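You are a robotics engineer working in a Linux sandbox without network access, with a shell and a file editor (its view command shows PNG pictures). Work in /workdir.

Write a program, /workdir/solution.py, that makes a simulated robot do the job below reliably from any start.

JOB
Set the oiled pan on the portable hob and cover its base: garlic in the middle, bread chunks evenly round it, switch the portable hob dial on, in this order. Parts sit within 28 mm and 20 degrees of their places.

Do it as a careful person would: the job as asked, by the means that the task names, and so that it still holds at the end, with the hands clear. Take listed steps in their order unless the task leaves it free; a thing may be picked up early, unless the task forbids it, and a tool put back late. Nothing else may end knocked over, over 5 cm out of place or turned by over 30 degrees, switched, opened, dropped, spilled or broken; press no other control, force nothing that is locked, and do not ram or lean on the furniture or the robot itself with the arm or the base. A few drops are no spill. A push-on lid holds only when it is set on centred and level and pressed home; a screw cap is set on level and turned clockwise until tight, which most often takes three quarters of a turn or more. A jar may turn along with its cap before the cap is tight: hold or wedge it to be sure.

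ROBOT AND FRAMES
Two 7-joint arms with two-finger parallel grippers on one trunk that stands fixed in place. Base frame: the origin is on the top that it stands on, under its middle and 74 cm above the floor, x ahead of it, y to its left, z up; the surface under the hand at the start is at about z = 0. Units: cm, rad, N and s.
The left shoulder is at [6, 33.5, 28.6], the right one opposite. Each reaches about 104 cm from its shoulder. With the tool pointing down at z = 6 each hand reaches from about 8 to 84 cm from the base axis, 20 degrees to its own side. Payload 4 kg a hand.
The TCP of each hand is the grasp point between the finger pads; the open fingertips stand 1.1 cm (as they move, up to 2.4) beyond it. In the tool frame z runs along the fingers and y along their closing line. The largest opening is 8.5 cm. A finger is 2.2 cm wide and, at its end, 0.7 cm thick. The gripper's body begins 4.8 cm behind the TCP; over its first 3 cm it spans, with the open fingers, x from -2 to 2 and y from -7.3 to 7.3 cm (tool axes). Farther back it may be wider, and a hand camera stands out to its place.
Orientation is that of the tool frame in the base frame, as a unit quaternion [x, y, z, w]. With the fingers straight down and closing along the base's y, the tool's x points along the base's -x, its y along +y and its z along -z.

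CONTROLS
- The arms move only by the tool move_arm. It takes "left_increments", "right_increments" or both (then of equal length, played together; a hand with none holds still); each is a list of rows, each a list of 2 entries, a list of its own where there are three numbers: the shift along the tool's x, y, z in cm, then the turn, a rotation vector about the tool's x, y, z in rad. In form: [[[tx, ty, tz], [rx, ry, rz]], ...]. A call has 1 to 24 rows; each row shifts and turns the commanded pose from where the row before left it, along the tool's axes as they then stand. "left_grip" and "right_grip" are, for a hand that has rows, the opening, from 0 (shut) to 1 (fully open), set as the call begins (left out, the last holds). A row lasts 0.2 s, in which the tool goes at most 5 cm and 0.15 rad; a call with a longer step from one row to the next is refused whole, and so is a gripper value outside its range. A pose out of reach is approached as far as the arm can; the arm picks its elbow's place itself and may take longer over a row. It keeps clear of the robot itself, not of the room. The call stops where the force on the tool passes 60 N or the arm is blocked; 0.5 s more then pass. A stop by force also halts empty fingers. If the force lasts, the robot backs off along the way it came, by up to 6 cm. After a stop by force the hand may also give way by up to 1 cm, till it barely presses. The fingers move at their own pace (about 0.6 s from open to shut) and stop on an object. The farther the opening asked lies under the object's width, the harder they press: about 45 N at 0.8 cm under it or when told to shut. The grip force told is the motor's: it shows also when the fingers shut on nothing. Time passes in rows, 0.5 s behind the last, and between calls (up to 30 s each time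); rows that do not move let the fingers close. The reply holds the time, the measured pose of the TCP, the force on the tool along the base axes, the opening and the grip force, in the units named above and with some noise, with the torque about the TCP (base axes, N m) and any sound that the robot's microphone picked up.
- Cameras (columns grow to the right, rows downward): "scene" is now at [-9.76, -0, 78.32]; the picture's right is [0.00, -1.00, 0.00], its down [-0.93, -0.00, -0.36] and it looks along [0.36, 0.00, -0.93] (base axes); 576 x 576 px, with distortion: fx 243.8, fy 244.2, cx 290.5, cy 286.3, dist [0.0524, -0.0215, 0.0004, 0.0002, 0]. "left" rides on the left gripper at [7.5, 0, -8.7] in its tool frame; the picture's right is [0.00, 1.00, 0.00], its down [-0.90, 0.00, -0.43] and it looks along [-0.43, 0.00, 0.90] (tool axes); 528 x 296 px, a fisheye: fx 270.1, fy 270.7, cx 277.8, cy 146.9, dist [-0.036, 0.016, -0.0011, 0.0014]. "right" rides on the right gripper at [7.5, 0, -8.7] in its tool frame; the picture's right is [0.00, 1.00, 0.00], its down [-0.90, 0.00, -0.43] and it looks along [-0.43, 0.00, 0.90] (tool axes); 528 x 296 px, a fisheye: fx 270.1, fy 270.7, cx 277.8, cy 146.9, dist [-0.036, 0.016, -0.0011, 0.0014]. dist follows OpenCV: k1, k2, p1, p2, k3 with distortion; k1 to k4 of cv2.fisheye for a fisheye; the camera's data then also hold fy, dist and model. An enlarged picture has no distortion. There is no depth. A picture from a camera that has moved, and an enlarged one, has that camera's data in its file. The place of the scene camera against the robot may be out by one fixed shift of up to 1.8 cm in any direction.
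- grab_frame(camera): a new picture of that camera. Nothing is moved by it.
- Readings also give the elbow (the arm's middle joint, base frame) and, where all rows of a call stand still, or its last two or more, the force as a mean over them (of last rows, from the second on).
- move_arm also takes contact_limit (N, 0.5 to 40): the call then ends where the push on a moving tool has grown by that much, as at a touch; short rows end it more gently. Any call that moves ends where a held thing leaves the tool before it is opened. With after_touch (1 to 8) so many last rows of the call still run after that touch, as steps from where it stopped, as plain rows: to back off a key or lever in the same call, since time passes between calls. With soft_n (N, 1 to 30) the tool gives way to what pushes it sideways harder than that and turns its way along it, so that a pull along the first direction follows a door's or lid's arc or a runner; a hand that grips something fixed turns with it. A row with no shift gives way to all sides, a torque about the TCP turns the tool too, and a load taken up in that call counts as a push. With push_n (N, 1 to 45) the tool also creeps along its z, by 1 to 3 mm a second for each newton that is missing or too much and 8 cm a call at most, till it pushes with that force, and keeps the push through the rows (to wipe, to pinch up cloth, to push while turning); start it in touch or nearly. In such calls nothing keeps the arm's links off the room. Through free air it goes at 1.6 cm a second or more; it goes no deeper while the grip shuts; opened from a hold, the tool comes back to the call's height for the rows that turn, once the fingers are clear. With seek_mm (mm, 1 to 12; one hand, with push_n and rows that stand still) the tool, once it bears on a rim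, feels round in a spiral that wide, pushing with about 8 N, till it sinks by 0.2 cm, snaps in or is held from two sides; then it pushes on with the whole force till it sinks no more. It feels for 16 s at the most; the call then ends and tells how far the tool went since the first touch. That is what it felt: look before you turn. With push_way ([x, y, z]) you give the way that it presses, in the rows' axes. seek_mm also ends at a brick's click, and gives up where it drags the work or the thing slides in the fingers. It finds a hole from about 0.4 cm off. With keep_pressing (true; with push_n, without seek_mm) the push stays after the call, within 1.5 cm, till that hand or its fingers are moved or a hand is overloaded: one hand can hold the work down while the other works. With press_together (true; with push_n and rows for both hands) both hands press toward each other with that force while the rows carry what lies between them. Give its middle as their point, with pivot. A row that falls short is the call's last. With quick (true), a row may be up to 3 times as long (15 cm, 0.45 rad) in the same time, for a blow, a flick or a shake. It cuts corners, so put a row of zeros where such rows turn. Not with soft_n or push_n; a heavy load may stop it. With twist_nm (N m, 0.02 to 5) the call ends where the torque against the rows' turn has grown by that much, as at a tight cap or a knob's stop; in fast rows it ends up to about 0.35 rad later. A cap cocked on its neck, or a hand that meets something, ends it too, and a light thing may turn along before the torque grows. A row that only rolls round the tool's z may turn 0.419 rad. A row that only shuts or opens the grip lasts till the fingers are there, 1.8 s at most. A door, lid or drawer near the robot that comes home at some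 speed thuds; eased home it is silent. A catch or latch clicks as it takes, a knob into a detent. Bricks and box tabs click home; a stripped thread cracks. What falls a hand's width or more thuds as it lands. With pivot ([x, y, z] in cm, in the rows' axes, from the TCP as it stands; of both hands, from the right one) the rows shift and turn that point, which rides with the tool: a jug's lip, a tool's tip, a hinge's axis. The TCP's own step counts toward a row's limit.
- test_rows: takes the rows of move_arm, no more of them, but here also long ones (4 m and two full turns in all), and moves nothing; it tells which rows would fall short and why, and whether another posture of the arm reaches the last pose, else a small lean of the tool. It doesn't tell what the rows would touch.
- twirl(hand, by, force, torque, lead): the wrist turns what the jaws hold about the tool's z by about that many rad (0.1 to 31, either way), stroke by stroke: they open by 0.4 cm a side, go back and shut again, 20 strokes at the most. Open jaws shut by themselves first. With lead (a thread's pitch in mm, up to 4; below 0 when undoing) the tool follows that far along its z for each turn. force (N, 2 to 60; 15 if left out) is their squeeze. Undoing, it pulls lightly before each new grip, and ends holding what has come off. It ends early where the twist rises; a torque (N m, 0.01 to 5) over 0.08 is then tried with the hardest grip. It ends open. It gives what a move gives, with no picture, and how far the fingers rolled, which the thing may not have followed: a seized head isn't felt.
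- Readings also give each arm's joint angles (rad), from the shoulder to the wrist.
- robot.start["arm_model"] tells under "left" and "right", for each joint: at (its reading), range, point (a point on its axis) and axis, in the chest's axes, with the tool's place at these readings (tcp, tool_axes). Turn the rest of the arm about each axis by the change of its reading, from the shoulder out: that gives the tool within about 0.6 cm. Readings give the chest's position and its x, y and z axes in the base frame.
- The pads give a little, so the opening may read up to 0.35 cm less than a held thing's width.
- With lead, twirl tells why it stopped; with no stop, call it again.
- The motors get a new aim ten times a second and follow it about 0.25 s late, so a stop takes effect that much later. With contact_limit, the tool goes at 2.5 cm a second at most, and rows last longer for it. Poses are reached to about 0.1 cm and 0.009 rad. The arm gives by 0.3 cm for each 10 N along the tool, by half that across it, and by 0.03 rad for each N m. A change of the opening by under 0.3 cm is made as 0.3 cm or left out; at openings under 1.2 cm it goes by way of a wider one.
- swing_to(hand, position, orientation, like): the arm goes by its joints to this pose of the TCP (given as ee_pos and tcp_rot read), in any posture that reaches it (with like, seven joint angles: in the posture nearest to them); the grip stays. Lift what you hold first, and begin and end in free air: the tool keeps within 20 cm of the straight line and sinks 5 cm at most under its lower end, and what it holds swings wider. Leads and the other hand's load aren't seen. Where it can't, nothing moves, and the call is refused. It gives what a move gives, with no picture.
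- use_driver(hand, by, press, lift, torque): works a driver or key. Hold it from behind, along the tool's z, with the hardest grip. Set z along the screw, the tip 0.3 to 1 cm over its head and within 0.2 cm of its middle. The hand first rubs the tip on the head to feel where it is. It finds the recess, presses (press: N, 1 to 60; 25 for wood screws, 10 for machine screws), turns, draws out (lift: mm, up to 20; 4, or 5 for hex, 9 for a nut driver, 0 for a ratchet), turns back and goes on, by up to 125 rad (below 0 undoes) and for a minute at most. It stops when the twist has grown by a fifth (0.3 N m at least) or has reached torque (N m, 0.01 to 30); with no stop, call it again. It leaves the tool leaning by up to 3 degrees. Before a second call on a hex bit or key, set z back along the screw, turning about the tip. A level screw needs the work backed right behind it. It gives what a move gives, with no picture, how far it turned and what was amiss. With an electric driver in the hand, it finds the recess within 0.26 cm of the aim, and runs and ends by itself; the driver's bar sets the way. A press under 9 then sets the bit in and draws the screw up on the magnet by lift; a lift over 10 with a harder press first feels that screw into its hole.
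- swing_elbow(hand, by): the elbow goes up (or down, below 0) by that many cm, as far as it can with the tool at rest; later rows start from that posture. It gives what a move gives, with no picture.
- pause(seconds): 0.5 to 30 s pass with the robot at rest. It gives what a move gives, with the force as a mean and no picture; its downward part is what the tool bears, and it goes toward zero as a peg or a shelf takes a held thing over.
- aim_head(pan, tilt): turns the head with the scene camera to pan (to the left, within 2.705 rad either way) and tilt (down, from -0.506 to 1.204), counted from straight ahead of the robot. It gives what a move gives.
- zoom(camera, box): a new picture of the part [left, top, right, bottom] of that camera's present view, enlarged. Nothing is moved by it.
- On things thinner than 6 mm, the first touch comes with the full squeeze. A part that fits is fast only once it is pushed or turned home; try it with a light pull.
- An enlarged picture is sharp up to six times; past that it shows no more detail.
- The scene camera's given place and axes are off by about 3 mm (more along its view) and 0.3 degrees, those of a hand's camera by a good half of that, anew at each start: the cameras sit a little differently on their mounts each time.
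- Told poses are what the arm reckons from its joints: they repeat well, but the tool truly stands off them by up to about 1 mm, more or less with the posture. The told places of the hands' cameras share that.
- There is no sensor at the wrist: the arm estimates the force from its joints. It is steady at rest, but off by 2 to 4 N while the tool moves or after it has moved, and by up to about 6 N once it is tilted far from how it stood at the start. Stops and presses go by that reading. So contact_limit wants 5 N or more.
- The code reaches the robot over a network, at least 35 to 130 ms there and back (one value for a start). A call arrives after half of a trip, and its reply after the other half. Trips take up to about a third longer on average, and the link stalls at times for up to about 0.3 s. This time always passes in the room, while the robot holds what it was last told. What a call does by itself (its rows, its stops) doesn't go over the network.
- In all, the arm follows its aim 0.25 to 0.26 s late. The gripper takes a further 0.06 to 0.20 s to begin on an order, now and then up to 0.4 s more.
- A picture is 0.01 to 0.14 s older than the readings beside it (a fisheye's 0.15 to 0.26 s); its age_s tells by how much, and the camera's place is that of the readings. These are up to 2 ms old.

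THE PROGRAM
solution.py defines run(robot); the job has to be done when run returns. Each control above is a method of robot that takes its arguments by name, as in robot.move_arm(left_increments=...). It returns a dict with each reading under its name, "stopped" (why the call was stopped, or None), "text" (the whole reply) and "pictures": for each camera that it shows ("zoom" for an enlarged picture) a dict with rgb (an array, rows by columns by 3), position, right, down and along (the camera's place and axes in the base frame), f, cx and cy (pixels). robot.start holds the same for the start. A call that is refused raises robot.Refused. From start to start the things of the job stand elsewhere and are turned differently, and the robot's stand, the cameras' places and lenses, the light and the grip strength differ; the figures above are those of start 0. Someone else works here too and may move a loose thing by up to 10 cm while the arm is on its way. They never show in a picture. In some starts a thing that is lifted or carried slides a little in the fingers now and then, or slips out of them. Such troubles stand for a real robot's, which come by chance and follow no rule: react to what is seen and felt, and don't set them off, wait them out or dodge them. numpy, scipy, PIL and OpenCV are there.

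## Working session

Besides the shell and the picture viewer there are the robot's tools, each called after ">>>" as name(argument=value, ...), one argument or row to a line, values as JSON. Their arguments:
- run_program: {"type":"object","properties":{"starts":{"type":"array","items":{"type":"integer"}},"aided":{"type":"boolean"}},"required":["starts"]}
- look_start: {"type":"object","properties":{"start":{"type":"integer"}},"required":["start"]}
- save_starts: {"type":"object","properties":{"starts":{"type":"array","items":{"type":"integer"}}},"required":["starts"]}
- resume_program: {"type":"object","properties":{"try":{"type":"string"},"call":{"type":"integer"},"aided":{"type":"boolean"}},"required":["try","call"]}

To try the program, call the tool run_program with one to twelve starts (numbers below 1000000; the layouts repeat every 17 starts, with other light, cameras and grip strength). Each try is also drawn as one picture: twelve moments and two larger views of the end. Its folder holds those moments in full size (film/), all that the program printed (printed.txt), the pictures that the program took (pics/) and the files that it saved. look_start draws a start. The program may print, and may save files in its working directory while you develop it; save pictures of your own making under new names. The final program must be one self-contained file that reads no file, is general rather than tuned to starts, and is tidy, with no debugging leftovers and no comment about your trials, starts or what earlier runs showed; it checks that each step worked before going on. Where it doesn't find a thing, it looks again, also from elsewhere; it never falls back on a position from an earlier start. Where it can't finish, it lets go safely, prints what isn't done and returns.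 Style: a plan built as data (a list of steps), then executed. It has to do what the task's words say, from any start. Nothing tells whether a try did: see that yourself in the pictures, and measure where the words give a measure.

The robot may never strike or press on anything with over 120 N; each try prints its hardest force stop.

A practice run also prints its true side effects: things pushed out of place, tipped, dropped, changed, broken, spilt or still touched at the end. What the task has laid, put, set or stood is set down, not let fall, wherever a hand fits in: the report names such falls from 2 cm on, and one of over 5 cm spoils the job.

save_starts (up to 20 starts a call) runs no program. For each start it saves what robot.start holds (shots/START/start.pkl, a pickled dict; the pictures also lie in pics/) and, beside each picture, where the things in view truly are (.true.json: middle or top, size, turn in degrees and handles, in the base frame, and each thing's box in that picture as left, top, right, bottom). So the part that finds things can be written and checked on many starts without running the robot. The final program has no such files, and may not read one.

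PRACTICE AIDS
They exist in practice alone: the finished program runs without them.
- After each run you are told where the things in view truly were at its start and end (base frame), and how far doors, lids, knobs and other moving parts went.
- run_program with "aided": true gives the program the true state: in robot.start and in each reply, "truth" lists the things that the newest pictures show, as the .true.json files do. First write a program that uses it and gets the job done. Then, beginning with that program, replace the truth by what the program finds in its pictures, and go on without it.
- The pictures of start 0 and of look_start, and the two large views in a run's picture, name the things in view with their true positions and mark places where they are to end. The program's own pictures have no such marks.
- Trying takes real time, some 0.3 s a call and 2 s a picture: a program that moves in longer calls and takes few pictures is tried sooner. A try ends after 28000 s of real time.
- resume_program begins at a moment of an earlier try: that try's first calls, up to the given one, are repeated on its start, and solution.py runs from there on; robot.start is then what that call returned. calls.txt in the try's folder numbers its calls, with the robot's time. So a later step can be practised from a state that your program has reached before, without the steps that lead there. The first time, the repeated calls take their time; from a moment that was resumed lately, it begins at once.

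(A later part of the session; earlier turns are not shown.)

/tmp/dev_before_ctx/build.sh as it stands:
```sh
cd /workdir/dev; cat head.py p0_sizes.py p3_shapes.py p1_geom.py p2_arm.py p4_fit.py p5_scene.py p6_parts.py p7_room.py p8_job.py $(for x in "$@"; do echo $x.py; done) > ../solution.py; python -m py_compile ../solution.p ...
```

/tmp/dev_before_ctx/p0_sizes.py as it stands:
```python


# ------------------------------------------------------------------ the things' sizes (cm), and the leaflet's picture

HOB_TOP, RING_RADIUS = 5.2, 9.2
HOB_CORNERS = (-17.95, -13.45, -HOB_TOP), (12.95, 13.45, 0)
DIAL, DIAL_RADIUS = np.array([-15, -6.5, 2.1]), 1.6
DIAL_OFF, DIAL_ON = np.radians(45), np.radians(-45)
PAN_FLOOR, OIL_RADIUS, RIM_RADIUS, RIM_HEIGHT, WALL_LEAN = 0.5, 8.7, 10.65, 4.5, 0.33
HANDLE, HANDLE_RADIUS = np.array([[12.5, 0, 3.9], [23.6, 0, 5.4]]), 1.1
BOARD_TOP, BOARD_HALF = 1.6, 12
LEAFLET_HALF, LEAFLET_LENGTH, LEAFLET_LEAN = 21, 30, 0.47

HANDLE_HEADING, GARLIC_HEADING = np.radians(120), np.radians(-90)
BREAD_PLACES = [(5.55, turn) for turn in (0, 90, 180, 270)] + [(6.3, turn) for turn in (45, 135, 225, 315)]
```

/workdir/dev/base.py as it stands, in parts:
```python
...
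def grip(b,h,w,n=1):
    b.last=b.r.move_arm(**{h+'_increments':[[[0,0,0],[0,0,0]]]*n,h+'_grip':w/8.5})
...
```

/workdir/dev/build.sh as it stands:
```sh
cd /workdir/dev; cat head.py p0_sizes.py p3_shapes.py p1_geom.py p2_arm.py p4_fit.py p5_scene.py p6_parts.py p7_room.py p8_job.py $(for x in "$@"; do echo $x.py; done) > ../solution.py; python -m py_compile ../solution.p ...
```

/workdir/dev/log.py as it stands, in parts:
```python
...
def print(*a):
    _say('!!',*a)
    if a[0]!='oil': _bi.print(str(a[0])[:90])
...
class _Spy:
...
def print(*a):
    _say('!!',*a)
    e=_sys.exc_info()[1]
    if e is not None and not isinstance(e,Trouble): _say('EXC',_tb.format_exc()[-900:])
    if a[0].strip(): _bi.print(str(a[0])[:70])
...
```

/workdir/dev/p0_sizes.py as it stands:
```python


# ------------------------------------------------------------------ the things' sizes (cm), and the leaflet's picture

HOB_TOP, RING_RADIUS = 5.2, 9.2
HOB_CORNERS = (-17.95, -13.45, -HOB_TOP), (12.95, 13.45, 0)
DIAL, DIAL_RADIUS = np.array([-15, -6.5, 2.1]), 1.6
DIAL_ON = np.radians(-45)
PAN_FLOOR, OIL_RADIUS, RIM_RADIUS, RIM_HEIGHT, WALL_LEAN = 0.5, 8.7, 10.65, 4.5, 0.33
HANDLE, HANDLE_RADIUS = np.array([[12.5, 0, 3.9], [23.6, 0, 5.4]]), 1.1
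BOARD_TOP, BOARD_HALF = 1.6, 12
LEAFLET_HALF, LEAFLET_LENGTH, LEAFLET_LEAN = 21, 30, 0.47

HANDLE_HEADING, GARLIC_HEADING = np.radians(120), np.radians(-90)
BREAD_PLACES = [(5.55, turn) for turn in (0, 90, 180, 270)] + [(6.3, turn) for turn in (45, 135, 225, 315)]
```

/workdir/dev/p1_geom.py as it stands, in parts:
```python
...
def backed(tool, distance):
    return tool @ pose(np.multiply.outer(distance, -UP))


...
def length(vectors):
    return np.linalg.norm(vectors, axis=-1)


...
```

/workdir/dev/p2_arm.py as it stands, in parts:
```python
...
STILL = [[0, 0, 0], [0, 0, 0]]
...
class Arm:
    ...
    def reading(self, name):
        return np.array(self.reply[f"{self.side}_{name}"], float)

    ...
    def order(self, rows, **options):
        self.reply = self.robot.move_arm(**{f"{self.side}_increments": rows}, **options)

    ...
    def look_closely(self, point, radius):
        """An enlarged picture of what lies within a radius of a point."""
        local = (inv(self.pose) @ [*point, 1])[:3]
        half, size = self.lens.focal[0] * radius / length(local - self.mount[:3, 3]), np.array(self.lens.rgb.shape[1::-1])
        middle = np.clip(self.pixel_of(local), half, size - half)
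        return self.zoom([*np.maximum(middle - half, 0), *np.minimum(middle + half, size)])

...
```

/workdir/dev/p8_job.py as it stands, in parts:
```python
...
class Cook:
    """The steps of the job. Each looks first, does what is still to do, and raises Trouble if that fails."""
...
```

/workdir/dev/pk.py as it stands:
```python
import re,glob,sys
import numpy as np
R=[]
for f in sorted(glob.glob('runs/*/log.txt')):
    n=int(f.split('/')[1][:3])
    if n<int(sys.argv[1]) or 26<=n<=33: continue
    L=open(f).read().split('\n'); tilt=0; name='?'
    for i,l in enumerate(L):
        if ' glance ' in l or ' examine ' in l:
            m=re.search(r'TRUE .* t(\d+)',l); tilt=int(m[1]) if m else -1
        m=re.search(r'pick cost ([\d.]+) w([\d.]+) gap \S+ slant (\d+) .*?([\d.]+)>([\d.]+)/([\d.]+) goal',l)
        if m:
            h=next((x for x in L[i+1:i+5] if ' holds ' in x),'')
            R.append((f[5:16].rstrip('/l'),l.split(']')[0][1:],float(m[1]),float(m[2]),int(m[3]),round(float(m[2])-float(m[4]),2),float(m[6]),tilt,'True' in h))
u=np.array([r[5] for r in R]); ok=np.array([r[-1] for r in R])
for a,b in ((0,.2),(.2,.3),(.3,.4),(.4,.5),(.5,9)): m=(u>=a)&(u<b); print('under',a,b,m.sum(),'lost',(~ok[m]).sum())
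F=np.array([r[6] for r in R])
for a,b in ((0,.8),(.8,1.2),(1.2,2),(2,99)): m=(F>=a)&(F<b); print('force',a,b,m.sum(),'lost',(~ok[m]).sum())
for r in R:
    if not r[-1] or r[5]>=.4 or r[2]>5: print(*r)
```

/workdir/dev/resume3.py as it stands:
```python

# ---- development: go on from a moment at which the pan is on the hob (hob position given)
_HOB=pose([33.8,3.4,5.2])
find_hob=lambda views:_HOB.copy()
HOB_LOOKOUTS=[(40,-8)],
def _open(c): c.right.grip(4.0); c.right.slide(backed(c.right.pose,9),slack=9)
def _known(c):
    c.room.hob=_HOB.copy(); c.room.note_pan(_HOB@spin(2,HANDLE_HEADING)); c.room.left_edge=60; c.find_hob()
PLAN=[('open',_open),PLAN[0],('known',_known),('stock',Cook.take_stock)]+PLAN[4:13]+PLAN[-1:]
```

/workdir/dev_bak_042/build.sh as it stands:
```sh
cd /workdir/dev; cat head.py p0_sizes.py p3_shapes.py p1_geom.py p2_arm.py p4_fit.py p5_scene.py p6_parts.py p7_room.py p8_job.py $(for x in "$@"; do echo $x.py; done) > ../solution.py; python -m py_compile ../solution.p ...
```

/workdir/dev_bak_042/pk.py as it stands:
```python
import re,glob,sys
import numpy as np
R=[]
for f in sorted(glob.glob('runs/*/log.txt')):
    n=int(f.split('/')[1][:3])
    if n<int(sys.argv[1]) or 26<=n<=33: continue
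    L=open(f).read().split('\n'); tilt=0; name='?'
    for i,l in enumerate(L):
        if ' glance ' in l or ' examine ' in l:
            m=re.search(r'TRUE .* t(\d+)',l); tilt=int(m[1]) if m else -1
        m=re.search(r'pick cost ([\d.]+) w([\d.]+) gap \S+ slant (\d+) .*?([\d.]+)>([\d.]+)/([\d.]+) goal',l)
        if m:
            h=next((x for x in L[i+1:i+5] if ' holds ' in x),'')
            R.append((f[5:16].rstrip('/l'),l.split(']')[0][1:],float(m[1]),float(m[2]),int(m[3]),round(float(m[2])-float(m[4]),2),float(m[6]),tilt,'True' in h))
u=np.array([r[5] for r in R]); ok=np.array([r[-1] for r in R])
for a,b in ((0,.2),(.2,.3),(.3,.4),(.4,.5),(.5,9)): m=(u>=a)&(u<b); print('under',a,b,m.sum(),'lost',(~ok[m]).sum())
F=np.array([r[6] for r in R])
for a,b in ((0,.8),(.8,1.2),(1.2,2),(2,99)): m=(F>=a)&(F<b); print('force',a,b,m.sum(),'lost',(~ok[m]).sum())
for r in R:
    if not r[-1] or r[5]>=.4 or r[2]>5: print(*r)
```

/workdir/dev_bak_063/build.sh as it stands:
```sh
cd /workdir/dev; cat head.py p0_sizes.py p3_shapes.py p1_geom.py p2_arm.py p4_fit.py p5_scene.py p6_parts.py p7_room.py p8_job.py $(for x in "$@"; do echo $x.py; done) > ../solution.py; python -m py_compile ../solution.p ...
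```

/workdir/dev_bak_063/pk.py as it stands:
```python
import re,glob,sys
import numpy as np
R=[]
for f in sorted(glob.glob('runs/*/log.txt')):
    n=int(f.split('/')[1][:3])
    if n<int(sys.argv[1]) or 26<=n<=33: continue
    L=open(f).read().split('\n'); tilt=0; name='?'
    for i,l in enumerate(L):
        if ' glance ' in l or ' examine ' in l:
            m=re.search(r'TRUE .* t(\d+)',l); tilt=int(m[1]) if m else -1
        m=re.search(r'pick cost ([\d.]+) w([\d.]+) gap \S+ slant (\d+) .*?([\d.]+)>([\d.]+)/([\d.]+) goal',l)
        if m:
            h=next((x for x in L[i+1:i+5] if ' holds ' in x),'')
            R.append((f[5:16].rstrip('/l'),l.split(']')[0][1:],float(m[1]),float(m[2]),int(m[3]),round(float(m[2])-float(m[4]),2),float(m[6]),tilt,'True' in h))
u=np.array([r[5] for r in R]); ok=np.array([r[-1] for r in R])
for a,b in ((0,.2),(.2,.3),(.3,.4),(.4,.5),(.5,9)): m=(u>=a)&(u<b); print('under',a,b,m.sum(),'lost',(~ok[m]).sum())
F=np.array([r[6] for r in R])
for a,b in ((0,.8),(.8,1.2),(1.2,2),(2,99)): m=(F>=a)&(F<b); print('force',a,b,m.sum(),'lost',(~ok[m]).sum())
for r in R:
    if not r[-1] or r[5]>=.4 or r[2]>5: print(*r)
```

```bash
cd /workdir; grep -v "posture\|look_at_dial\|measure_pan\|swing_to" runs/072_start1054/log.txt | grep -v "!!     " | cut -c1-330
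```

```text
[1811] !! stock: <<run_path>.Arm object at 0x7faa61f99590>
[1811] EXC Traceback (most recent call last):
  File "solution.py", line 1852, in succeeds
    action(cook, *details)
    ~~~~~~^^^^^^^^^^^^^^^^
  File "solution.py", line 1725, in take_stock
    if not self.pan_is_set(PAN_PASSABLE):
           ~~~~~~~~~~~~~~~^^^^^^^^^^^^^^
  File "solution.py", line 1520, in pan_is_set
           ~~~~~~~~~~~~~~~~^^^^^^^^^^^^^^^^^^^^^^^^
  File "solution.py", line 1906, in g
    t=_tm.process_time(); r=f(self,*a,**k); m=after(self,r,*a); d=_tm.process_time()-t
                            ~^^^^^^^^^^^^^
    pan = find_pan(views, self.white[arm], near, 4) if views else None
                          ~~~~~~~~~~^^^^^
KeyError: <<run_path>.Arm object at 0x7faa61f99590>

[1816] !! stock: <<run_path>.Arm object at 0x7faa61f99590>
[1816] EXC Traceback (most recent call last):
  File "solution.py", line 1852, in succeeds
    action(cook, *details)
    ~~~~~~^^^^^^^^^^^^^^^^
  File "solution.py", line 1725, in take_stock
    if not self.pan_is_set(PAN_PASSABLE):
           ~~~~~~~~~~~~~~~^^^^^^^^^^^^^^
  File "solution.py", line 1520, in pan_is_set
           ~~~~~~~~~~~~~~~~^^^^^^^^^^^^^^^^^^^^^^^^
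  File "solution.py", line 1906, in g
    t=_tm.process_time(); r=f(self,*a,**k); m=after(self,r,*a); d=_tm.process_time()-t
                            ~^^^^^^^^^^^^^
    pan = find_pan(views, self.white[arm], near, 4) if views else None
                          ~~~~~~~~~~^^^^^
KeyError: <<run_path>.Arm object at 0x7faa61f99590>

[1820] !! stock: <<run_path>.Arm object at 0x7faa61f99590>
[1820] EXC Traceback (most recent call last):
  File "solution.py", line 1852, in succeeds
    action(cook, *details)
    ~~~~~~^^^^^^^^^^^^^^^^
  File "solution.py", line 1725, in take_stock
    if not self.pan_is_set(PAN_PASSABLE):
           ~~~~~~~~~~~~~~~^^^^^^^^^^^^^^
  File "solution.py", line 1520, in pan_is_set
           ~~~~~~~~~~~~~~~~^^^^^^^^^^^^^^^^^^^^^^^^
  File "solution.py", line 1906, in g
    t=_tm.process_time(); r=f(self,*a,**k); m=after(self,r,*a); d=_tm.process_time()-t
                            ~^^^^^^^^^^^^^
    pan = find_pan(views, self.white[arm], near, 4) if views else None
                          ~~~~~~~~~~^^^^^
KeyError: <<run_path>.Arm object at 0x7faa61f99590>

[1824] !! stock: <<run_path>.Arm object at 0x7faa61f99590>
[1824] EXC Traceback (most recent call last):
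  File "solution.py", line 1852, in succeeds
    action(cook, *details)
    ~~~~~~^^^^^^^^^^^^^^^^
  File "solution.py", line 1725, in take_stock
    if not self.pan_is_set(PAN_PASSABLE):
           ~~~~~~~~~~~~~~~^^^^^^^^^^^^^^
  File "solution.py", line 1520, in pan_is_set
           ~~~~~~~~~~~~~~~~^^^^^^^^^^^^^^^^^^^^^^^^
  File "solution.py", line 1906, in g
    t=_tm.process_time(); r=f(self,*a,**k); m=after(self,r,*a); d=_tm.process_time()-t
                            ~^^^^^^^^^^^^^
    pan = find_pan(views, self.white[arm], near, 4) if views else None
                          ~~~~~~~~~~^^^^^
KeyError: <<run_path>.Arm object at 0x7faa61f99590>

[1829] !! stock: <<run_path>.Arm object at 0x7faa61f99590>
[1829] EXC Traceback (most recent call last):
  File "solution.py", line 1852, in succeeds
    action(cook, *details)
    ~~~~~~^^^^^^^^^^^^^^^^
  File "solution.py", line 1725, in take_stock
    if not self.pan_is_set(PAN_PASSABLE):
           ~~~~~~~~~~~~~~~^^^^^^^^^^^^^^
  File "solution.py", line 1520, in pan_is_set
           ~~~~~~~~~~~~~~~~^^^^^^^^^^^^^^^^^^^^^^^^
  File "solution.py", line 1906, in g
    t=_tm.process_time(); r=f(self,*a,**k); m=after(self,r,*a); d=_tm.process_time()-t
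                            ~^^^^^^^^^^^^^
    pan = find_pan(views, self.white[arm], near, 4) if views else None
                          ~~~~~~~~~~^^^^^
KeyError: <<run_path>.Arm object at 0x7faa61f99590>

[1833] !! stock: <<run_path>.Arm object at 0x7faa61f99590>
[1833] EXC Traceback (most recent call last):
  File "solution.py", line 1852, in succeeds
    action(cook, *details)
    ~~~~~~^^^^^^^^^^^^^^^^
  File "solution.py", line 1725, in take_stock
    if not self.pan_is_set(PAN_PASSABLE):
           ~~~~~~~~~~~~~~~^^^^^^^^^^^^^^
  File "solution.py", line 1520, in pan_is_set
           ~~~~~~~~~~~~~~~~^^^^^^^^^^^^^^^^^^^^^^^^
  File "solution.py", line 1906, in g
    t=_tm.process_time(); r=f(self,*a,**k); m=after(self,r,*a); d=_tm.process_time()-t
                            ~^^^^^^^^^^^^^
    pan = find_pan(views, self.white[arm], near, 4) if views else None
                          ~~~~~~~~~~^^^^^
KeyError: <<run_path>.Arm object at 0x7faa61f99590>

[1838] !! stock: <<run_path>.Arm object at 0x7faa61f99590>
[1838] EXC Traceback (most recent call last):
  File "solution.py", line 1852, in succeeds
    action(cook, *details)
    ~~~~~~^^^^^^^^^^^^^^^^
  File "solution.py", line 1725, in take_stock
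    if not self.pan_is_set(PAN_PASSABLE):
           ~~~~~~~~~~~~~~~^^^^^^^^^^^^^^
  File "solution.py", line 1520, in pan_is_set
           ~~~~~~~~~~~~~~~~^^^^^^^^^^^^^^^^^^^^^^^^
  File "solution.py", line 1906, in g
    t=_tm.process_time(); r=f(self,*a,**k); m=after(self,r,*a); d=_tm.process_time()-t
                            ~^^^^^^^^^^^^^
    pan = find_pan(views, self.white[arm], near, 4) if views else None
                          ~~~~~~~~~~^^^^^
KeyError: <<run_path>.Arm object at 0x7faa61f99590>

[1842] !! stock: <<run_path>.Arm object at 0x7faa61f99590>
[1842] EXC Traceback (most recent call last):
  File "solution.py", line 1852, in succeeds
    action(cook, *details)
    ~~~~~~^^^^^^^^^^^^^^^^
  File "solution.py", line 1725, in take_stock
    if not self.pan_is_set(PAN_PASSABLE):
           ~~~~~~~~~~~~~~~^^^^^^^^^^^^^^
  File "solution.py", line 1520, in pan_is_set
           ~~~~~~~~~~~~~~~~^^^^^^^^^^^^^^^^^^^^^^^^
  File "solution.py", line 1906, in g
    t=_tm.process_time(); r=f(self,*a,**k); m=after(self,r,*a); d=_tm.process_time()-t
                            ~^^^^^^^^^^^^^
    pan = find_pan(views, self.white[arm], near, 4) if views else None
                          ~~~~~~~~~~^^^^^
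KeyError: <<run_path>.Arm object at 0x7faa61f99590>

[1846] !! stock: <<run_path>.Arm object at 0x7faa61f99590>
[1846] EXC Traceback (most recent call last):
  File "solution.py", line 1852, in succeeds
    action(cook, *details)
    ~~~~~~^^^^^^^^^^^^^^^^
  File "solution.py", line 1725, in take_stock
    if not self.pan_is_set(PAN_PASSABLE):
           ~~~~~~~~~~~~~~~^^^^^^^^^^^^^^
  File "solution.py", line 1520, in pan_is_set
           ~~~~~~~~~~~~~~~~^^^^^^^^^^^^^^^^^^^^^^^^
  File "solution.py", line 1906, in g
    t=_tm.process_time(); r=f(self,*a,**k); m=after(self,r,*a); d=_tm.process_time()-t
                            ~^^^^^^^^^^^^^
    pan = find_pan(views, self.white[arm], near, 4) if views else None
                          ~~~~~~~~~~^^^^^
KeyError: <<run_path>.Arm object at 0x7faa61f99590>

[1851] !! stock: <<run_path>.Arm object at 0x7faa61f99590>
[1851] EXC Traceback (most recent call last):
  File "solution.py", line 1852, in succeeds
    action(cook, *details)
    ~~~~~~^^^^^^^^^^^^^^^^
  File "solution.py", line 1725, in take_stock
    if not self.pan_is_set(PAN_PASSABLE):
           ~~~~~~~~~~~~~~~^^^^^^^^^^^^^^
  File "solution.py", line 1520, in pan_is_set
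           ~~~~~~~~~~~~~~~~^^^^^^^^^^^^^^^^^^^^^^^^
  File "solution.py", line 1906, in g
    t=_tm.process_time(); r=f(self,*a,**k); m=after(self,r,*a); d=_tm.process_time()-t
                            ~^^^^^^^^^^^^^
    pan = find_pan(views, self.white[arm], near, 4) if views else None
                          ~~~~~~~~~~^^^^^
KeyError: <<run_path>.Arm object at 0x7faa61f99590>

[1855] !! stock: <<run_path>.Arm object at 0x7faa61f99590>
[1855] EXC Traceback (most recent call last):
  File "solution.py", line 1852, in succeeds
    action(cook, *details)
    ~~~~~~^^^^^^^^^^^^^^^^
  File "solution.py", line 1725, in take_stock
    if not self.pan_is_set(PAN_PASSABLE):
           ~~~~~~~~~~~~~~~^^^^^^^^^^^^^^
  File "solution.py", line 1520, in pan_is_set
           ~~~~~~~~~~~~~~~~^^^^^^^^^^^^^^^^^^^^^^^^
  File "solution.py", line 1906, in g
    t=_tm.process_time(); r=f(self,*a,**k); m=after(self,r,*a); d=_tm.process_time()-t
                            ~^^^^^^^^^^^^^
    pan = find_pan(views, self.white[arm], near, 4) if views else None
                          ~~~~~~~~~~^^^^^
KeyError: <<run_path>.Arm object at 0x7faa61f99590>

[1860] !! stock: <<run_path>.Arm object at 0x7faa61f99590>
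[1860] EXC Traceback (most recent call last):
  File "solution.py", line 1852, in succeeds
    action(cook, *details)
    ~~~~~~^^^^^^^^^^^^^^^^
  File "solution.py", line 1725, in take_stock
    if not self.pan_is_set(PAN_PASSABLE):
           ~~~~~~~~~~~~~~~^^^^^^^^^^^^^^
  File "solution.py", line 1520, in pan_is_set
           ~~~~~~~~~~~~~~~~^^^^^^^^^^^^^^^^^^^^^^^^
  File "solution.py", line 1906, in g
    t=_tm.process_time(); r=f(self,*a,**k); m=after(self,r,*a); d=_tm.process_time()-t
                            ~^^^^^^^^^^^^^
    pan = find_pan(views, self.white[arm], near, 4) if views else None
                          ~~~~~~~~~~^^^^^
KeyError: <<run_path>.Arm object at 0x7faa61f99590>

[1864] !! stock: <<run_path>.Arm object at 0x7faa61f99590>
[1864] EXC Traceback (most recent call last):
  File "solution.py", line 1852, in succeeds
    action(cook, *details)
    ~~~~~~^^^^^^^^^^^^^^^^
  File "solution.py", line 1725, in take_stock
    if not self.pan_is_set(PAN_PASSABLE):
           ~~~~~~~~~~~~~~~^^^^^^^^^^^^^^
  File "solution.py", line 1520, in pan_is_set
           ~~~~~~~~~~~~~~~~^^^^^^^^^^^^^^^^^^^^^^^^
  File "solution.py", line 1906, in g
    t=_tm.process_time(); r=f(self,*a,**k); m=after(self,r,*a); d=_tm.process_time()-t
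                            ~^^^^^^^^^^^^^
    pan = find_pan(views, self.white[arm], near, 4) if views else None
                          ~~~~~~~~~~^^^^^
KeyError: <<run_path>.Arm object at 0x7faa61f99590>

[1868] !! stock: <<run_path>.Arm object at 0x7faa61f99590>
[1868] EXC Traceback (most recent call last):
  File "solution.py", line 1852, in succeeds
    action(cook, *details)
    ~~~~~~^^^^^^^^^^^^^^^^
  File "solution.py", line 1725, in take_stock
    if not self.pan_is_set(PAN_PASSABLE):
           ~~~~~~~~~~~~~~~^^^^^^^^^^^^^^
  File "solution.py", line 1520, in pan_is_set
           ~~~~~~~~~~~~~~~~^^^^^^^^^^^^^^^^^^^^^^^^
  File "solution.py", line 1906, in g
    t=_tm.process_time(); r=f(self,*a,**k); m=after(self,r,*a); d=_tm.process_time()-t
                            ~^^^^^^^^^^^^^
    pan = find_pan(views, self.white[arm], near, 4) if views else None
                          ~~~~~~~~~~^^^^^
KeyError: <<run_path>.Arm object at 0x7faa61f99590>

[1873] !! stock: <<run_path>.Arm object at 0x7faa61f99590>
[1873] EXC Traceback (most recent call last):
  File "solution.py", line 1852, in succeeds
    action(cook, *details)
    ~~~~~~^^^^^^^^^^^^^^^^
  File "solution.py", line 1725, in take_stock
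    if not self.pan_is_set(PAN_PASSABLE):
           ~~~~~~~~~~~~~~~^^^^^^^^^^^^^^
  File "solution.py", line 1520, in pan_is_set
           ~~~~~~~~~~~~~~~~^^^^^^^^^^^^^^^^^^^^^^^^
  File "solution.py", line 1906, in g
    t=_tm.process_time(); r=f(self,*a,**k); m=after(self,r,*a); d=_tm.process_time()-t
                            ~^^^^^^^^^^^^^
    pan = find_pan(views, self.white[arm], near, 4) if views else None
                          ~~~~~~~~~~^^^^^
KeyError: <<run_path>.Arm object at 0x7faa61f99590>

[1877] !! stock: <<run_path>.Arm object at 0x7faa61f99590>
[1877] EXC Traceback (most recent call last):
  File "solution.py", line 1852, in succeeds
    action(cook, *details)
    ~~~~~~^^^^^^^^^^^^^^^^
  File "solution.py", line 1725, in take_stock
    if not self.pan_is_set(PAN_PASSABLE):
           ~~~~~~~~~~~~~~~^^^^^^^^^^^^^^
  File "solution.py", line 1520, in pan_is_set
           ~~~~~~~~~~~~~~~~^^^^^^^^^^^^^^^^^^^^^^^^
  File "solution.py", line 1906, in g
    t=_tm.process_time(); r=f(self,*a,**k); m=after(self,r,*a); d=_tm.process_time()-t
                            ~^^^^^^^^^^^^^
    pan = find_pan(views, self.white[arm], near, 4) if views else None
                          ~~~~~~~~~~^^^^^
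KeyError: <<run_path>.Arm object at 0x7faa61f99590>

[1882] !! stock: <<run_path>.Arm object at 0x7faa61f99590>
[1882] EXC Traceback (most recent call last):
  File "solution.py", line 1852, in succeeds
    action(cook, *details)
    ~~~~~~^^^^^^^^^^^^^^^^
  File "solution.py", line 1725, in take_stock
    if not self.pan_is_set(PAN_PASSABLE):
           ~~~~~~~~~~~~~~~^^^^^^^^^^^^^^
  File "solution.py", line 1520, in pan_is_set
           ~~~~~~~~~~~~~~~~^^^^^^^^^^^^^^^^^^^^^^^^
  File "solution.py", line 1906, in g
    t=_tm.process_time(); r=f(self,*a,**k); m=after(self,r,*a); d=_tm.process_time()-t
                            ~^^^^^^^^^^^^^
    pan = find_pan(views, self.white[arm], near, 4) if views else None
                          ~~~~~~~~~~^^^^^
KeyError: <<run_path>.Arm object at 0x7faa61f99590>

[1889] !! Not done: stock; lay a garlic clove in place 0; lay a bread chunk in place 1; lay a bread chunk in place 2; lay a bread chunk in place 3; lay a bread chunk in place 4; lay a bread chunk in place 5; lay a bread chunk in place 6; lay a bread chunk in place 7; lay a bread chunk in place 8; draw the hands back
[1889] END real 133 cpu 4 pics 37 calls 88
```

```bash
cd /workdir && sed -i "s/('stock',Cook.take_stock)/PLAN[2],('stock',Cook.pan_is_set,PAN_PASSABLE)/" dev/resume3.py && tail -1 dev/resume3.py && sh dev/build.sh log closings resume3
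```

```text
PLAN=[('open',_open),PLAN[0],('known',_known),PLAN[2],('stock',Cook.pan_is_set,PAN_PASSABLE)]+PLAN[4:13]+PLAN[-1:]
1964 ../solution.py
```

>>> resume_program(
  try="067_start1054",
  call=920,
  aided=true,
)

```text
start 1054: the program ran to its end; ended at 3649 s after 966 calls; force stops 0; side effects: none; picture: runs/073_start1054/film.png
truly, at the start (base frame, cm): oiled pan middle [47.2, 26.5, 3.3], turned 15.0 degrees; garlic clove middle [43.6, -16.4, 0.9], turned -55.0 degrees; bread chunk middle [27.3, -11.7, 2.3], turned -178.0 degrees; bread chunk middle [29.6, -38.6, 2.4], turned -73.0 degrees; bread chunk middle [13.4, -18.8, 1.5], turned -22.0 degrees; bread chunk middle [22.6, -34.9, 3.1], turned -23.0 degrees; bread chunk middle [39.9, -41.7, 1.5], turned 63.0 degrees; bread chunk middle [15.7, -27.1, 1.5], turned 80.0 degrees; bread chunk middle [37.8, -24.9, 3.1], turned 91.0 degrees; bread chunk middle [40.6, -34.9, 3.1], turned -162.0 degrees; portable hob dial middle [18.8, -3.1, 6.3], turned to 0.0 degrees (shut 0.0, open 90.0); leaflet middle [57.4, -26.6, 13.3], turned -90.0 degrees; bread board middle [30.0, -25.1, 0.8], turned -90.0 degrees
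truly, at the end (base frame, cm): oiled pan middle [30.8, 9.4, 8.5], turned -150.0 degrees; garlic clove middle [34.2, 4.1, 6.6], turned -91.0 degrees; bread chunk middle [38.3, -0.9, 7.2], turned -42.0 degrees; bread chunk middle [28.6, 4.4, 7.2], turned 176.0 degrees; bread chunk middle [34.0, -1.0, 7.2], turned -93.0 degrees; bread chunk middle [38.6, 8.5, 7.2], turned 48.0 degrees; bread chunk middle [29.6, -0.2, 7.1], turned -133.0 degrees; bread chunk middle [29.7, 8.7, 7.2], turned 136.0 degrees; bread chunk middle [34.3, 9.7, 7.2], turned 92.0 degrees; bread chunk middle [39.6, 4.0, 7.2], turned -2.0 degrees; portable hob dial middle [18.8, -3.1, 6.3], turned to 0.0 degrees (shut 0.0, open 90.0); bread board middle [29.9, -25.4, 0.8], turned -90.0 degrees
truly, parts that move: portable hob dial turns from 0 (shut) to 90 (open) degrees: 0 at the start, 0 to 0 on the way, 0 at the end
lay a bread chunk in place 7: a bread chunk is not where it was seen
lay a bread chunk in place 8: the right arm ended 3.7 cm and 0.00 rad 
lay a bread chunk in place 8: the bread chunk has slipped
lay a bread chunk in place 8: the right arm ended 3.3 cm and 0.00 rad 
lay a bread chunk in place 8: a bread chunk is not where it was seen
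Done: the pan is on the hob with its base covered, and the hob is on.
```

```bash
cd /workdir; grep -E "^\[[0-9]+\] (closings|pick|holds|examine|!! [a-zA-Z]|END)" runs/073_start1054/log.txt | cut -c1-330 | head -70
```

```text
[1895] examine [45.98, -24.01, 1.46] y-53 t173 q0.90 p21 TRUE [46.0, -24.1, 1.5] y-50.0 t172 
[1953] closings w4.12 4.17>4.21/0.1 4.09>4.12/0.0 4.01>4.0/0.1 3.93>3.91/0.3 3.88>3.91/0.7 3.83>3.73/2.1 ft [-2.6, 0.3, 0.3] tool [44.54, -23.05, 3.24] y165 t142
[1955] pick cost 14.9 w4.12 gap 0.7 slant 38 4.38>4.44/0.1 3.83>3.73/2.0 goal [36.5, -24.0, 4.2] y124 t80 call 75 
[1970] holds True F2.1 [36.58, -23.99, 9.37] y124 t80 TRUE [36.5, -23.8, 9.6] y126.0 t63 
[1993] examine [33.39, -22.09, 3.29] y-5 t72 q0.59 p26 TRUE [33.1, -22.0, 2.8] y17.0 t165 
[2037] examine [33.21, -22.01, 2.85] y17 t170 q0.92 p31 TRUE [33.1, -22.0, 2.8] y17.0 t165 
[2099] closings w4.23 4.28>4.28/0.1 4.20>4.21/0.1 4.12>4.21/0.1 4.04>4.12/0.4 3.99>4.05/0.7 3.94>3.96/1.1 ft [1.1, 0.5, 1.8] tool [33.64, -21.5, 4.74] y-114 t142
[2101] pick cost 14.4 w4.23 gap 0.7 slant 38 4.49>4.53/0.1 3.94>3.96/1.2 goal [36.5, -24.0, 3.73] y23 t104 call 128 
[2107] holds True F1.1 [36.51, -23.99, 8.83] y23 t104 TRUE [36.3, -24.0, 8.6] y29.0 t102 
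[2129] examine [36.71, -24.61, 3.31] y8 t80 q0.88 p36 TRUE [36.7, -24.7, 3.4] y7.0 t83 
[2194] closings w4.26 4.31>4.32/0.1 4.23>4.23/0.1 4.15>4.12/0.1 4.07>4.12/0.0 3.99>4.05/0.0 3.91>3.91/0.1 3.83>3.84/0.2 3.75>3.75/0.7 3.70>3.73/0.0 3.62>3.61/1.7 ft [-0.3, 1.8, 1.8] tool [37.08, -24.26, 5.27] y-106 t131
[2197] pick cost 4.2 w4.26 gap 0.7 slant 49 4.17>4.23/0.1 3.62>3.61/2.1 goal [36.5, -24.0, 3.9] y12 t24 call 178 
[2201] holds True F1.8 [36.53, -23.99, 8.97] y12 t24 TRUE [36.6, -24.1, 8.9] y5.0 t25 
[2214] examine [36.93, -24.16, 3.13] y-6 t0 q0.95 p39 TRUE [36.9, -24.3, 3.1] y-3.0 t0 
[2253] closings w3.67 3.72>3.75/0.1 3.64>3.63/0.0 3.56>3.56/0.3 3.51>3.56/0.1 3.43>3.47/0.4 3.38>3.4/1.1 ft [-0.9, -1.8, 1.1] tool [38.01, -24.38, 4.63] y-5 t165
[2255] pick cost 3.9 w3.67 gap 0.7 slant 15 3.93>4.0/0.0 3.38>3.4/0.7 goal [38.52, 8.58, 7.2] y45 t0 call 212 
[2261] holds True F0.9 [38.59, 8.6, 12.36] y45 t0 TRUE [38.7, 8.6, 12.3] y48.0 t0 
[2291] examine [16.03, -29.91, 1.43] y98 t0 q0.80 p43 TRUE [16.2, -30.0, 1.5] y99.0 t0 
[2344] closings w3.97 4.02>4.0/0.1 3.94>3.91/0.1 3.86>3.91/0.0 3.78>3.8/0.0 3.70>3.73/0.4 3.65>3.63/1.1 ft [1.8, -2.4, 0.0] tool [16.24, -30.91, 3.75] y-29 t138
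[2344] pick cost 3.0 w3.97 gap 0.7 slant 42 4.20>4.21/0.1 3.65>3.63/1.0 DRAG goal [16.03, -40.91, 1.43] y98 t0 call 245 
[2366] examine [16.33, -40.86, 1.55] y105 t0 q0.94 p46 TRUE [16.4, -40.9, 1.5] y107.0 t0 
[2412] closings w3.67 3.72>3.73/0.1 3.64>3.63/0.0 3.56>3.56/0.5 3.51>3.56/0.5 3.46>3.47/0.7 3.41>3.47/0.3 3.36>3.24/2.1 ft [0.1, -2.5, 1.2] tool [16.49, -41.2, 3.2] y-79 t150
[2414] pick cost 2.8 w3.67 gap 0.7 slant 30 3.91>3.89/0.1 3.36>3.24/1.9 goal [36.5, -24.0, 3.1] y91 t0 call 284 
[2419] holds True F2.1 [36.48, -23.88, 8.2] y91 t0 TRUE [36.7, -23.9, 8.1] y95.0 t0 
[2434] examine [36.64, -24.04, 3.18] y94 t0 q0.94 p49 TRUE [36.7, -24.1, 3.1] y95.0 t0 
[2474] closings w3.67 3.72>3.73/0.1 3.64>3.61/0.0 3.56>3.61/0.1 3.48>3.52/0.7 3.43>3.45/1.0 ft [-0.6, 0.2, 0.1] tool [36.6, -22.93, 4.65] y96 t165
[2476] pick cost 3.9 w3.67 gap 0.7 slant 15 3.98>4.05/0.1 3.43>3.45/0.9 goal [29.61, 8.58, 7.2] y135 t0 call 316 
[2483] holds True F0.2 [29.69, 8.64, 12.1] y135 t0 TRUE [29.8, 8.7, 12.0] y136.0 t0 
[2507] examine [14.03, -26.29, 1.49] y122 t0 q0.92 p53 TRUE [14.1, -26.3, 1.4] y123.0 t0 
[2560] closings w4.26 4.31>4.32/0.0 4.23>4.23/0.1 4.15>4.12/0.1 4.07>4.05/0.0 3.99>4.05/0.1 3.91>3.96/0.3 3.86>3.89/0.9 ft [1.5, -0.4, 1.8] tool [15.14, -25.18, 3.52] y37 t152
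[2560] pick cost 2.2 w4.26 gap 0.7 slant 28 4.41>4.44/0.1 3.86>3.89/1.0 DRAG goal [14.03, -19.29, 1.49] y122 t0 call 351 
[2589] examine FAILED [14.07, -19.21, 1.31] y122 t0 q0.02 p58 TRUE [13.2, -24.6, 1.4] y133.0 t0
[2589] !! lay a bread chunk in place 7: a bread chunk is not where it was seen
[2638] examine [13.17, -24.56, 1.55] y134 t0 q0.92 p74 TRUE [13.2, -24.6, 1.4] y133.0 t0 
[2670] closings w4.23 4.28>4.32/0.1 4.20>4.23/0.1 4.12>4.12/0.1 4.04>4.05/0.0 3.96>3.96/0.2 3.88>3.89/0.9 ft [-1.2, 0.7, 0.4] tool [13.27, -23.65, 2.99] y89 t150
[2672] pick cost 4.4 w4.23 gap 0.7 slant 30 4.43>4.44/0.1 3.88>3.89/1.1 goal [36.5, -24.0, 3.1] y-173 t0 call 420 
[2676] holds True F0.7 [36.46, -24.05, 8.14] y-173 t0 TRUE [36.6, -24.0, 8.0] y-175.0 t1 
[2690] examine [36.65, -23.97, 3.01] y-175 t0 q0.96 p77 TRUE [36.7, -24.0, 3.0] y-175.0 t0 
[2724] closings w3.67 3.72>3.75/0.0 3.64>3.68/0.1 3.56>3.56/0.0 3.48>3.47/0.3 3.43>3.47/0.5 3.38>3.4/0.5 3.33>3.31/1.2 ft [-0.4, 0.1, 1.2] tool [36.53, -23.9, 4.75] y4 t165
[2726] pick cost 2.7 w3.67 gap 0.7 slant 15 3.88>3.89/0.0 3.33>3.31/1.2 goal [29.69, -0.4, 7.2] y-135 t0 call 458 
[2730] holds True F1.1 [29.71, -0.36, 12.27] y-135 t0 TRUE [29.6, -0.2, 12.3] y-133.0 t0 
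[2761] examine [27.27, -11.68, 2.42] y179 t40 q0.91 p83 TRUE [27.3, -11.7, 2.3] y-178.0 t43 
[2826] closings w4.28 4.33>4.32/0.1 4.25>4.32/0.0 4.17>4.21/0.1 4.09>4.12/0.0 4.01>4.05/0.6 3.96>3.96/0.6 3.91>3.96/0.7 3.86>3.75/1.6 ft [-1.1, 1.0, 0.9] tool [27.51, -12.33, 4.4] y-83 t174
[2827] !! lay a bread chunk in place 8: the right arm ended 3.7 cm and 0.00 rad short (stopped in row 3 (right hand): the held thing left the tool; the commanded pose is now the measured one)
[2827] holds True F0.0 [27.3, -11.59, 3.83] y-180 t39 TRUE [27.3, -11.6, 1.7] y176.0 t83 
[2829] holds False F0.0 [27.27, -11.67, 7.56] y-180 t39 TRUE [27.3, -11.6, 1.7] y176.0 t83 
[2829] holds False F0.0 [27.27, -11.67, 7.56] y-180 t39 TRUE [27.3, -11.6, 1.7] y176.0 t83 
[2873] examine [27.36, -11.51, 1.96] y-180 t74 q0.82 p105 TRUE [27.3, -11.6, 1.7] y176.0 t83 
[2956] closings w3.84 3.89>3.91/0.0 3.81>3.84/0.1 3.73>3.73/0.0 3.65>3.63/0.0 3.57>3.52/0.1 3.49>3.52/0.0 3.41>3.45/0.0 3.33>3.31/0.0 3.25>3.24/0.0 3.17>3.13/0.0 3.09>3.13/0.0 3.01>3.04/0.1 2.93>2.97/0.4 2.88>2.88/0.5 2.83>2.81/0.9 ft [-0.5, -1.2, 0.0] tool [28.67, -13.2, 3.96] y108 t150
[2958] pick cost 9.3 w3.84 gap 0.7 slant 30 3.38>3.36/0.0 2.83>2.81/0.8 goal [36.5, -24.0, 4.05] y-27 t40 call 588 
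[2969] holds False F0.1 [36.5, -24.08, 9.14] y-27 t40 TRUE [27.0, -11.3, 1.5] y165.0 t101 
[2969] !! lay a bread chunk in place 8: the bread chunk has slipped
[2969] holds False F0.1 [36.5, -24.08, 9.14] y-27 t40 TRUE [27.0, -11.3, 1.5] y165.0 t101 
[3012] examine [27.09, -11.2, 1.76] y163 t97 q0.80 p126 TRUE [27.0, -11.3, 1.5] y165.0 t101 
[3074] closings w3.98 4.03>4.0/0.0 3.95>4.0/0.1 3.87>3.91/0.0 3.79>3.8/0.0 3.71>3.73/0.1 3.63>3.61/0.1 3.55>3.61/0.0 3.47>3.52/0.0 3.39>3.24/1.9 ft [-0.4, -0.6, 0.2] tool [27.31, -11.82, 4.57] y-88 t173
[3076] !! lay a bread chunk in place 8: the right arm ended 3.3 cm and 0.00 rad short (stopped in row 3 (right hand): the held thing left the tool; the commanded pose is now the measured one)
[3076] holds True F0.0 [27.04, -11.14, 3.6] y163 t97 TRUE [27.0, -11.4, 1.5] y163.0 t101 
[3078] holds False F0.1 [27.06, -11.19, 6.89] y164 t97 TRUE [27.0, -11.4, 1.5] y163.0 t101 
[3078] holds False F0.1 [27.06, -11.19, 6.89] y164 t97 TRUE [27.0, -11.4, 1.5] y163.0 t101 
[3121] examine [27.08, -11.27, 1.81] y160 t100 q0.80 p148 TRUE [27.0, -11.4, 1.5] y163.0 t101 
[3177] closings w4.03 4.08>4.12/0.0 4.00>4.0/0.0 3.92>3.91/0.1 3.84>3.8/0.0 3.76>3.8/0.0 3.68>3.73/0.6 3.63>3.63/0.8 ft [-0.3, -0.2, 0.0] tool [28.15, -12.05, 3.95] y-94 t149
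[3177] pick cost 3.5 w4.03 gap 0.7 slant 31 4.18>4.23/0.0 3.63>3.63/0.6 DRAG goal [12.08, -11.27, 1.81] y160 t100 call 715 
[3205] examine [12.39, -11.5, 1.57] y146 t97 q0.88 p153 TRUE [12.3, -11.5, 1.5] y149.0 t101 
[3264] closings w3.87 3.92>3.91/0.1 3.84>3.84/0.1 3.76>3.73/0.0 3.68>3.73/0.0 3.60>3.63/0.1 3.52>3.52/0.0 3.44>3.45/0.0 3.36>3.36/1.1 ft [-0.4, -0.5, -0.4] tool [13.16, -12.27, 4.22] y83 t159
[3264] pick cost 2.2 w3.87 gap 0.7 slant 21 3.91>3.96/0.0 3.36>3.36/1.0 DRAG goal [14.31, -16.12, 1.57] y146 t97 call 752 
[3287] examine [14.49, -16.31, 1.66] y138 t100 q0.88 p158 TRUE [14.5, -16.3, 1.5] y140.0 t101 
[3340] closings w2.89 2.94>2.97/0.1 2.86>2.88/0.2 2.78>2.81/0.6 2.73>2.81/0.1 2.65>2.53/2.4 ft [0.0, 0.5, 0.0] tool [15.04, -15.94, 3.98] y-40 t155
[3342] pick cost 5.7 w2.89 gap 0.7 slant 25 3.20>3.2/0.0 2.65>2.53/2.7 goal [36.5, -24.0, 3.93] y-28 t32 call 787 
[3352] holds True F2.8 [36.45, -23.97, 8.99] y-28 t32 TRUE [36.4, -24.1, 8.8] y-29.0 t42 
[3373] examine FAILED [36.47, -24.03, 3.98] y-28 t32 q0.46 p163 TRUE [33.1, -26.8, 2.8] y-47.0 t165
```

```bash
cd /workdir
python - <<'E'
L=[l.split() for l in open('runs/067_start1054/calls.txt')]
T=[0]+[float(l[1]) for l in L]
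for a,b in ((576,603),(979,1006),(1120,1156),(1210,1231),(1279,1307),(1408,1421),(1473,1497),(1510,1541)):
    print(a,' '.join(f'{T[i]-T[i-1]:.1f}' for i in range(a,b+1)))
E
python dev/pk.py 37 | head -9; grep -E "^\[[0-9]+\] (closings)" runs/073_start1054/log.txt | tail -4 | cut -c1-200; cat runs/052_start1013/printed.txt | cut -c1-900
```

```text
576 1.4 2.2 1.3 0.8 0.7 1.3 1.4 1.3 1.4 0.7 0.7 1.4 1.3 0.8 0.7 1.3 1.4 1.3 1.5 1.4 1.3 0.8 0.7 1.3 1.4 0.7 0.7 2.2
979 1.4 2.1 1.3 0.8 0.7 1.3 1.4 0.7 0.8 1.3 1.6 1.3 1.4 0.7 0.7 1.4 1.3 0.8 0.7 1.3 1.7 0.7 0.7 1.4 1.3 0.8 0.7 2.1
1120 1.4 2.1 1.4 1.3 1.4 1.3 1.3 1.4 1.3 1.3 1.4 0.7 0.8 1.3 1.3 0.8 0.7 1.4 1.3 1.3 1.6 0.7 0.7 1.4 1.7 1.3 1.6 1.3 1.6 0.8 0.7 1.3 1.5 1.0 0.7 0.7 2.0
1210 5.2 1.4 2.1 1.3 1.4 1.3 0.7 0.8 1.3 1.4 0.7 0.8 1.3 1.5 1.3 1.7 1.3 1.4 0.7 0.7 2.2 5.0
1279 1.4 2.1 1.4 1.4 1.3 1.4 1.3 0.7 0.8 1.3 1.3 0.8 0.7 1.4 1.3 0.8 0.7 1.3 1.4 0.7 0.8 1.3 1.3 1.4 1.3 1.0 0.7 0.7 1.0
1408 1.4 2.1 1.4 1.3 1.4 0.7 0.8 1.1 1.3 1.0 0.7 0.8 2.1 5.9
1473 1.4 2.2 1.5 1.3 1.4 1.3 1.4 0.7 0.7 1.4 1.7 1.3 1.6 1.4 1.5 1.5 1.6 1.3 1.6 0.7 0.8 1.3 1.3 0.8 0.7
1510 1.4 2.1 1.4 1.3 1.4 1.1 1.3 1.4 1.7 1.4 1.3 1.3 1.4 1.3 1.4 1.5 1.3 0.8 0.7 1.4 1.5 0.7 0.8 1.3 1.5 0.8 0.7 1.4 1.3 0.7 0.8 2.1
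under 0 0.2 77 lost 11
under 0.2 0.3 69 lost 3
under 0.3 0.4 122 lost 5
under 0.4 0.5 21 lost 2
under 0.5 9 34 lost 11
force 0 0.8 53 lost 7
force 0.8 1.2 107 lost 13
force 1.2 2 101 lost 10
force 2 99 66 lost 6
[3340] closings w2.89 2.94>2.97/0.1 2.86>2.88/0.2 2.78>2.81/0.6 2.73>2.81/0.1 2.65>2.53/2.4 ft [0.0, 0.5, 0.0] tool [15.04, -15.94, 3.98] y-40 t155
[3493] closings w3.83 3.88>3.91/0.1 3.80>3.84/0.1 3.72>3.73/0.0 3.64>3.63/0.0 3.56>3.56/0.4 3.51>3.56/0.0 3.43>3.31/1.6 ft [-2.7, 0.3, -0.1] tool [32.59, -26.06, 4.98] y145 t137
[3570] closings w4.18 4.23>4.28/0.0 4.15>4.21/0.0 4.07>4.07/0.1 3.99>4.0/0.0 3.91>3.89/0.1 3.83>3.89/0.0 3.75>3.8/0.2 3.67>3.56/1.8 ft [-1.0, -2.3, -0.4] tool [37.25, -25.03, 5.76] y74 t142
[3628] closings w3.67 3.72>3.73/0.0 3.64>3.63/0.0 3.56>3.52/0.0 3.48>3.52/0.0 3.40>3.45/0.7 3.35>3.36/0.4 3.30>3.31/1.1 ft [-1.6, 0.0, -0.6] tool [36.08, -23.73, 4.85] y-76 t165
air 0.34 3 err [-5, -5, -5, -5, -5, -4, -4, -4, -3, -3, -3, -2, -2, -2, -2, -2, -2, -2, -1, -1, -1, -1, -1, -1, 0, 0, 0, 0, 0, 0] Fmax 0.2
air 0.45 3 err [-5, -4, -4, -3, -3, -3, -3, -3, -3, -3, -2, 3, 3, 3, 3, 3, 3, 4, 4, 4, 4, 4, 4, 4, 4, 4, 5, 5, 5, 6] Fmax 0.2
air 0.55 3 err [-4, -4, -3, -3, -3, -2, -2, -2, -2, -2, -2, -2, -2, -2, -2, -2, -2, -1, -1, -1, -1, -1, -1, -1, -1, -1, -1, 0, 0, 0] Fmax 0.3
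air 0.8 3 err [-2, -2, -2, -2, -2, -2, 0, 0, 3, 3, 3, 3, 3, 3, 3, 3, 3, 3, 4, 4, 4, 4, 4, 5, 5, 5, 5, 5, 5, 5] Fmax 0.1
air 0.55 1 err [-5, -5, -4, -4, -4, -4, -4, -3, -3, -3, 3, 3, 3, 3, 3, 4, 4, 4, 4, 4, 4, 4, 4, 5, 5, 5, 5, 5, 6, 6] Fmax 0.2
touch 0.34 3 err [-11, -11, -1, 0, 0, 1, 1, 1, 1, 2, 2, 2, 2, 2, 2, 2, 2, 3, 3, 3, 4, 4, 8, 8, 8, 8, 8, 9, 9, 10] Fmax 2.8
touch 0.45 3 err [-11, 0, 0, 0, 1, 1, 1, 1, 2, 2, 2, 2, 2, 2, 2, 3, 3, 3, 4, 4, 4, 4, 4, 8, 8, 8, 9, 9, 9, 9] Fmax 2.7
touch 0.55 3 err [-1, -1, 1, 1, 1, 1, 1, 2, 2, 2, 3, 3, 3, 3, 3, 3, 3, 3, 4, 4, 4, 4, 4, 8, 8, 8, 8, 8, 8, 9] Fmax 1.4
touch 0.8 3 err [0, 0, 0, 0, 0, 1, 1, 2, 2, 2, 2, 2, 2, 2, 2, 3, 3, 3, 4, 4, 4, 4, 4, 8, 8, 8, 8, 9, 9, 10] Fmax 1.6
touch 0.55 1 err [-1, -1, -1, -1, 0, 0, 1, 1, 1, 2, 2, 2, 2, 2, 2, 2, 2, 3, 3, 3, 3, 4, 4, 8, 8, 8, 8, 9, 9, 9] Fmax 1.2
```

```bash
cd /workdir && cat > dev/probe7.py <<'E'

def run(robot):
    s = robot.start
    _bi.print({k: s.get(k) for k in ("right_ee_pos", "right_tcp_rot", "right_width", "right_grasp_force", "right_ft_force", "stopped")})
    c = Cook(_Spy(robot)); arm = c.right
    def truth(name):
        p = backed(arm.pose, -1.5)[:3, 3]
        cv2.imwrite(name + '.png', arm.look_closely(p, 4.5).rgb[..., ::-1])
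        t = min([t for t in _S["truth"] if t["name"] == "bread chunk"], key=lambda t: length(np.subtract(t["centre"], p)))
        return f"{t['centre']} y{t['yaw']} t{t.get('tilt')}"
    _bi.print(truth('c0'))
    o = arm.opening - 0.07
    for n in range(7):
        arm.grip(o + 0.55); t = _S['t']
        arm.grip(o); st = arm.reply['stopped']; dt = _S['t'] - t
        F = [float(arm.reading("grasp_force"))]
        for _ in range(2):
            arm.order([STILL]); F.append(float(arm.reading("grasp_force")))
        _bi.print(f"{o:.2f}>{arm.opening} {F} {dt:.1f}s {'STOP' if st else ''} ft {arm.reading('ft_force').tolist()}", truth(f'c{n + 1}'))
        if np.mean(F) > 0.8: break
        o -= 0.08 if np.mean(F) < 0.25 else 0.05
E
sh dev/build.sh log probe7
```

```text
1968 ../solution.py
```

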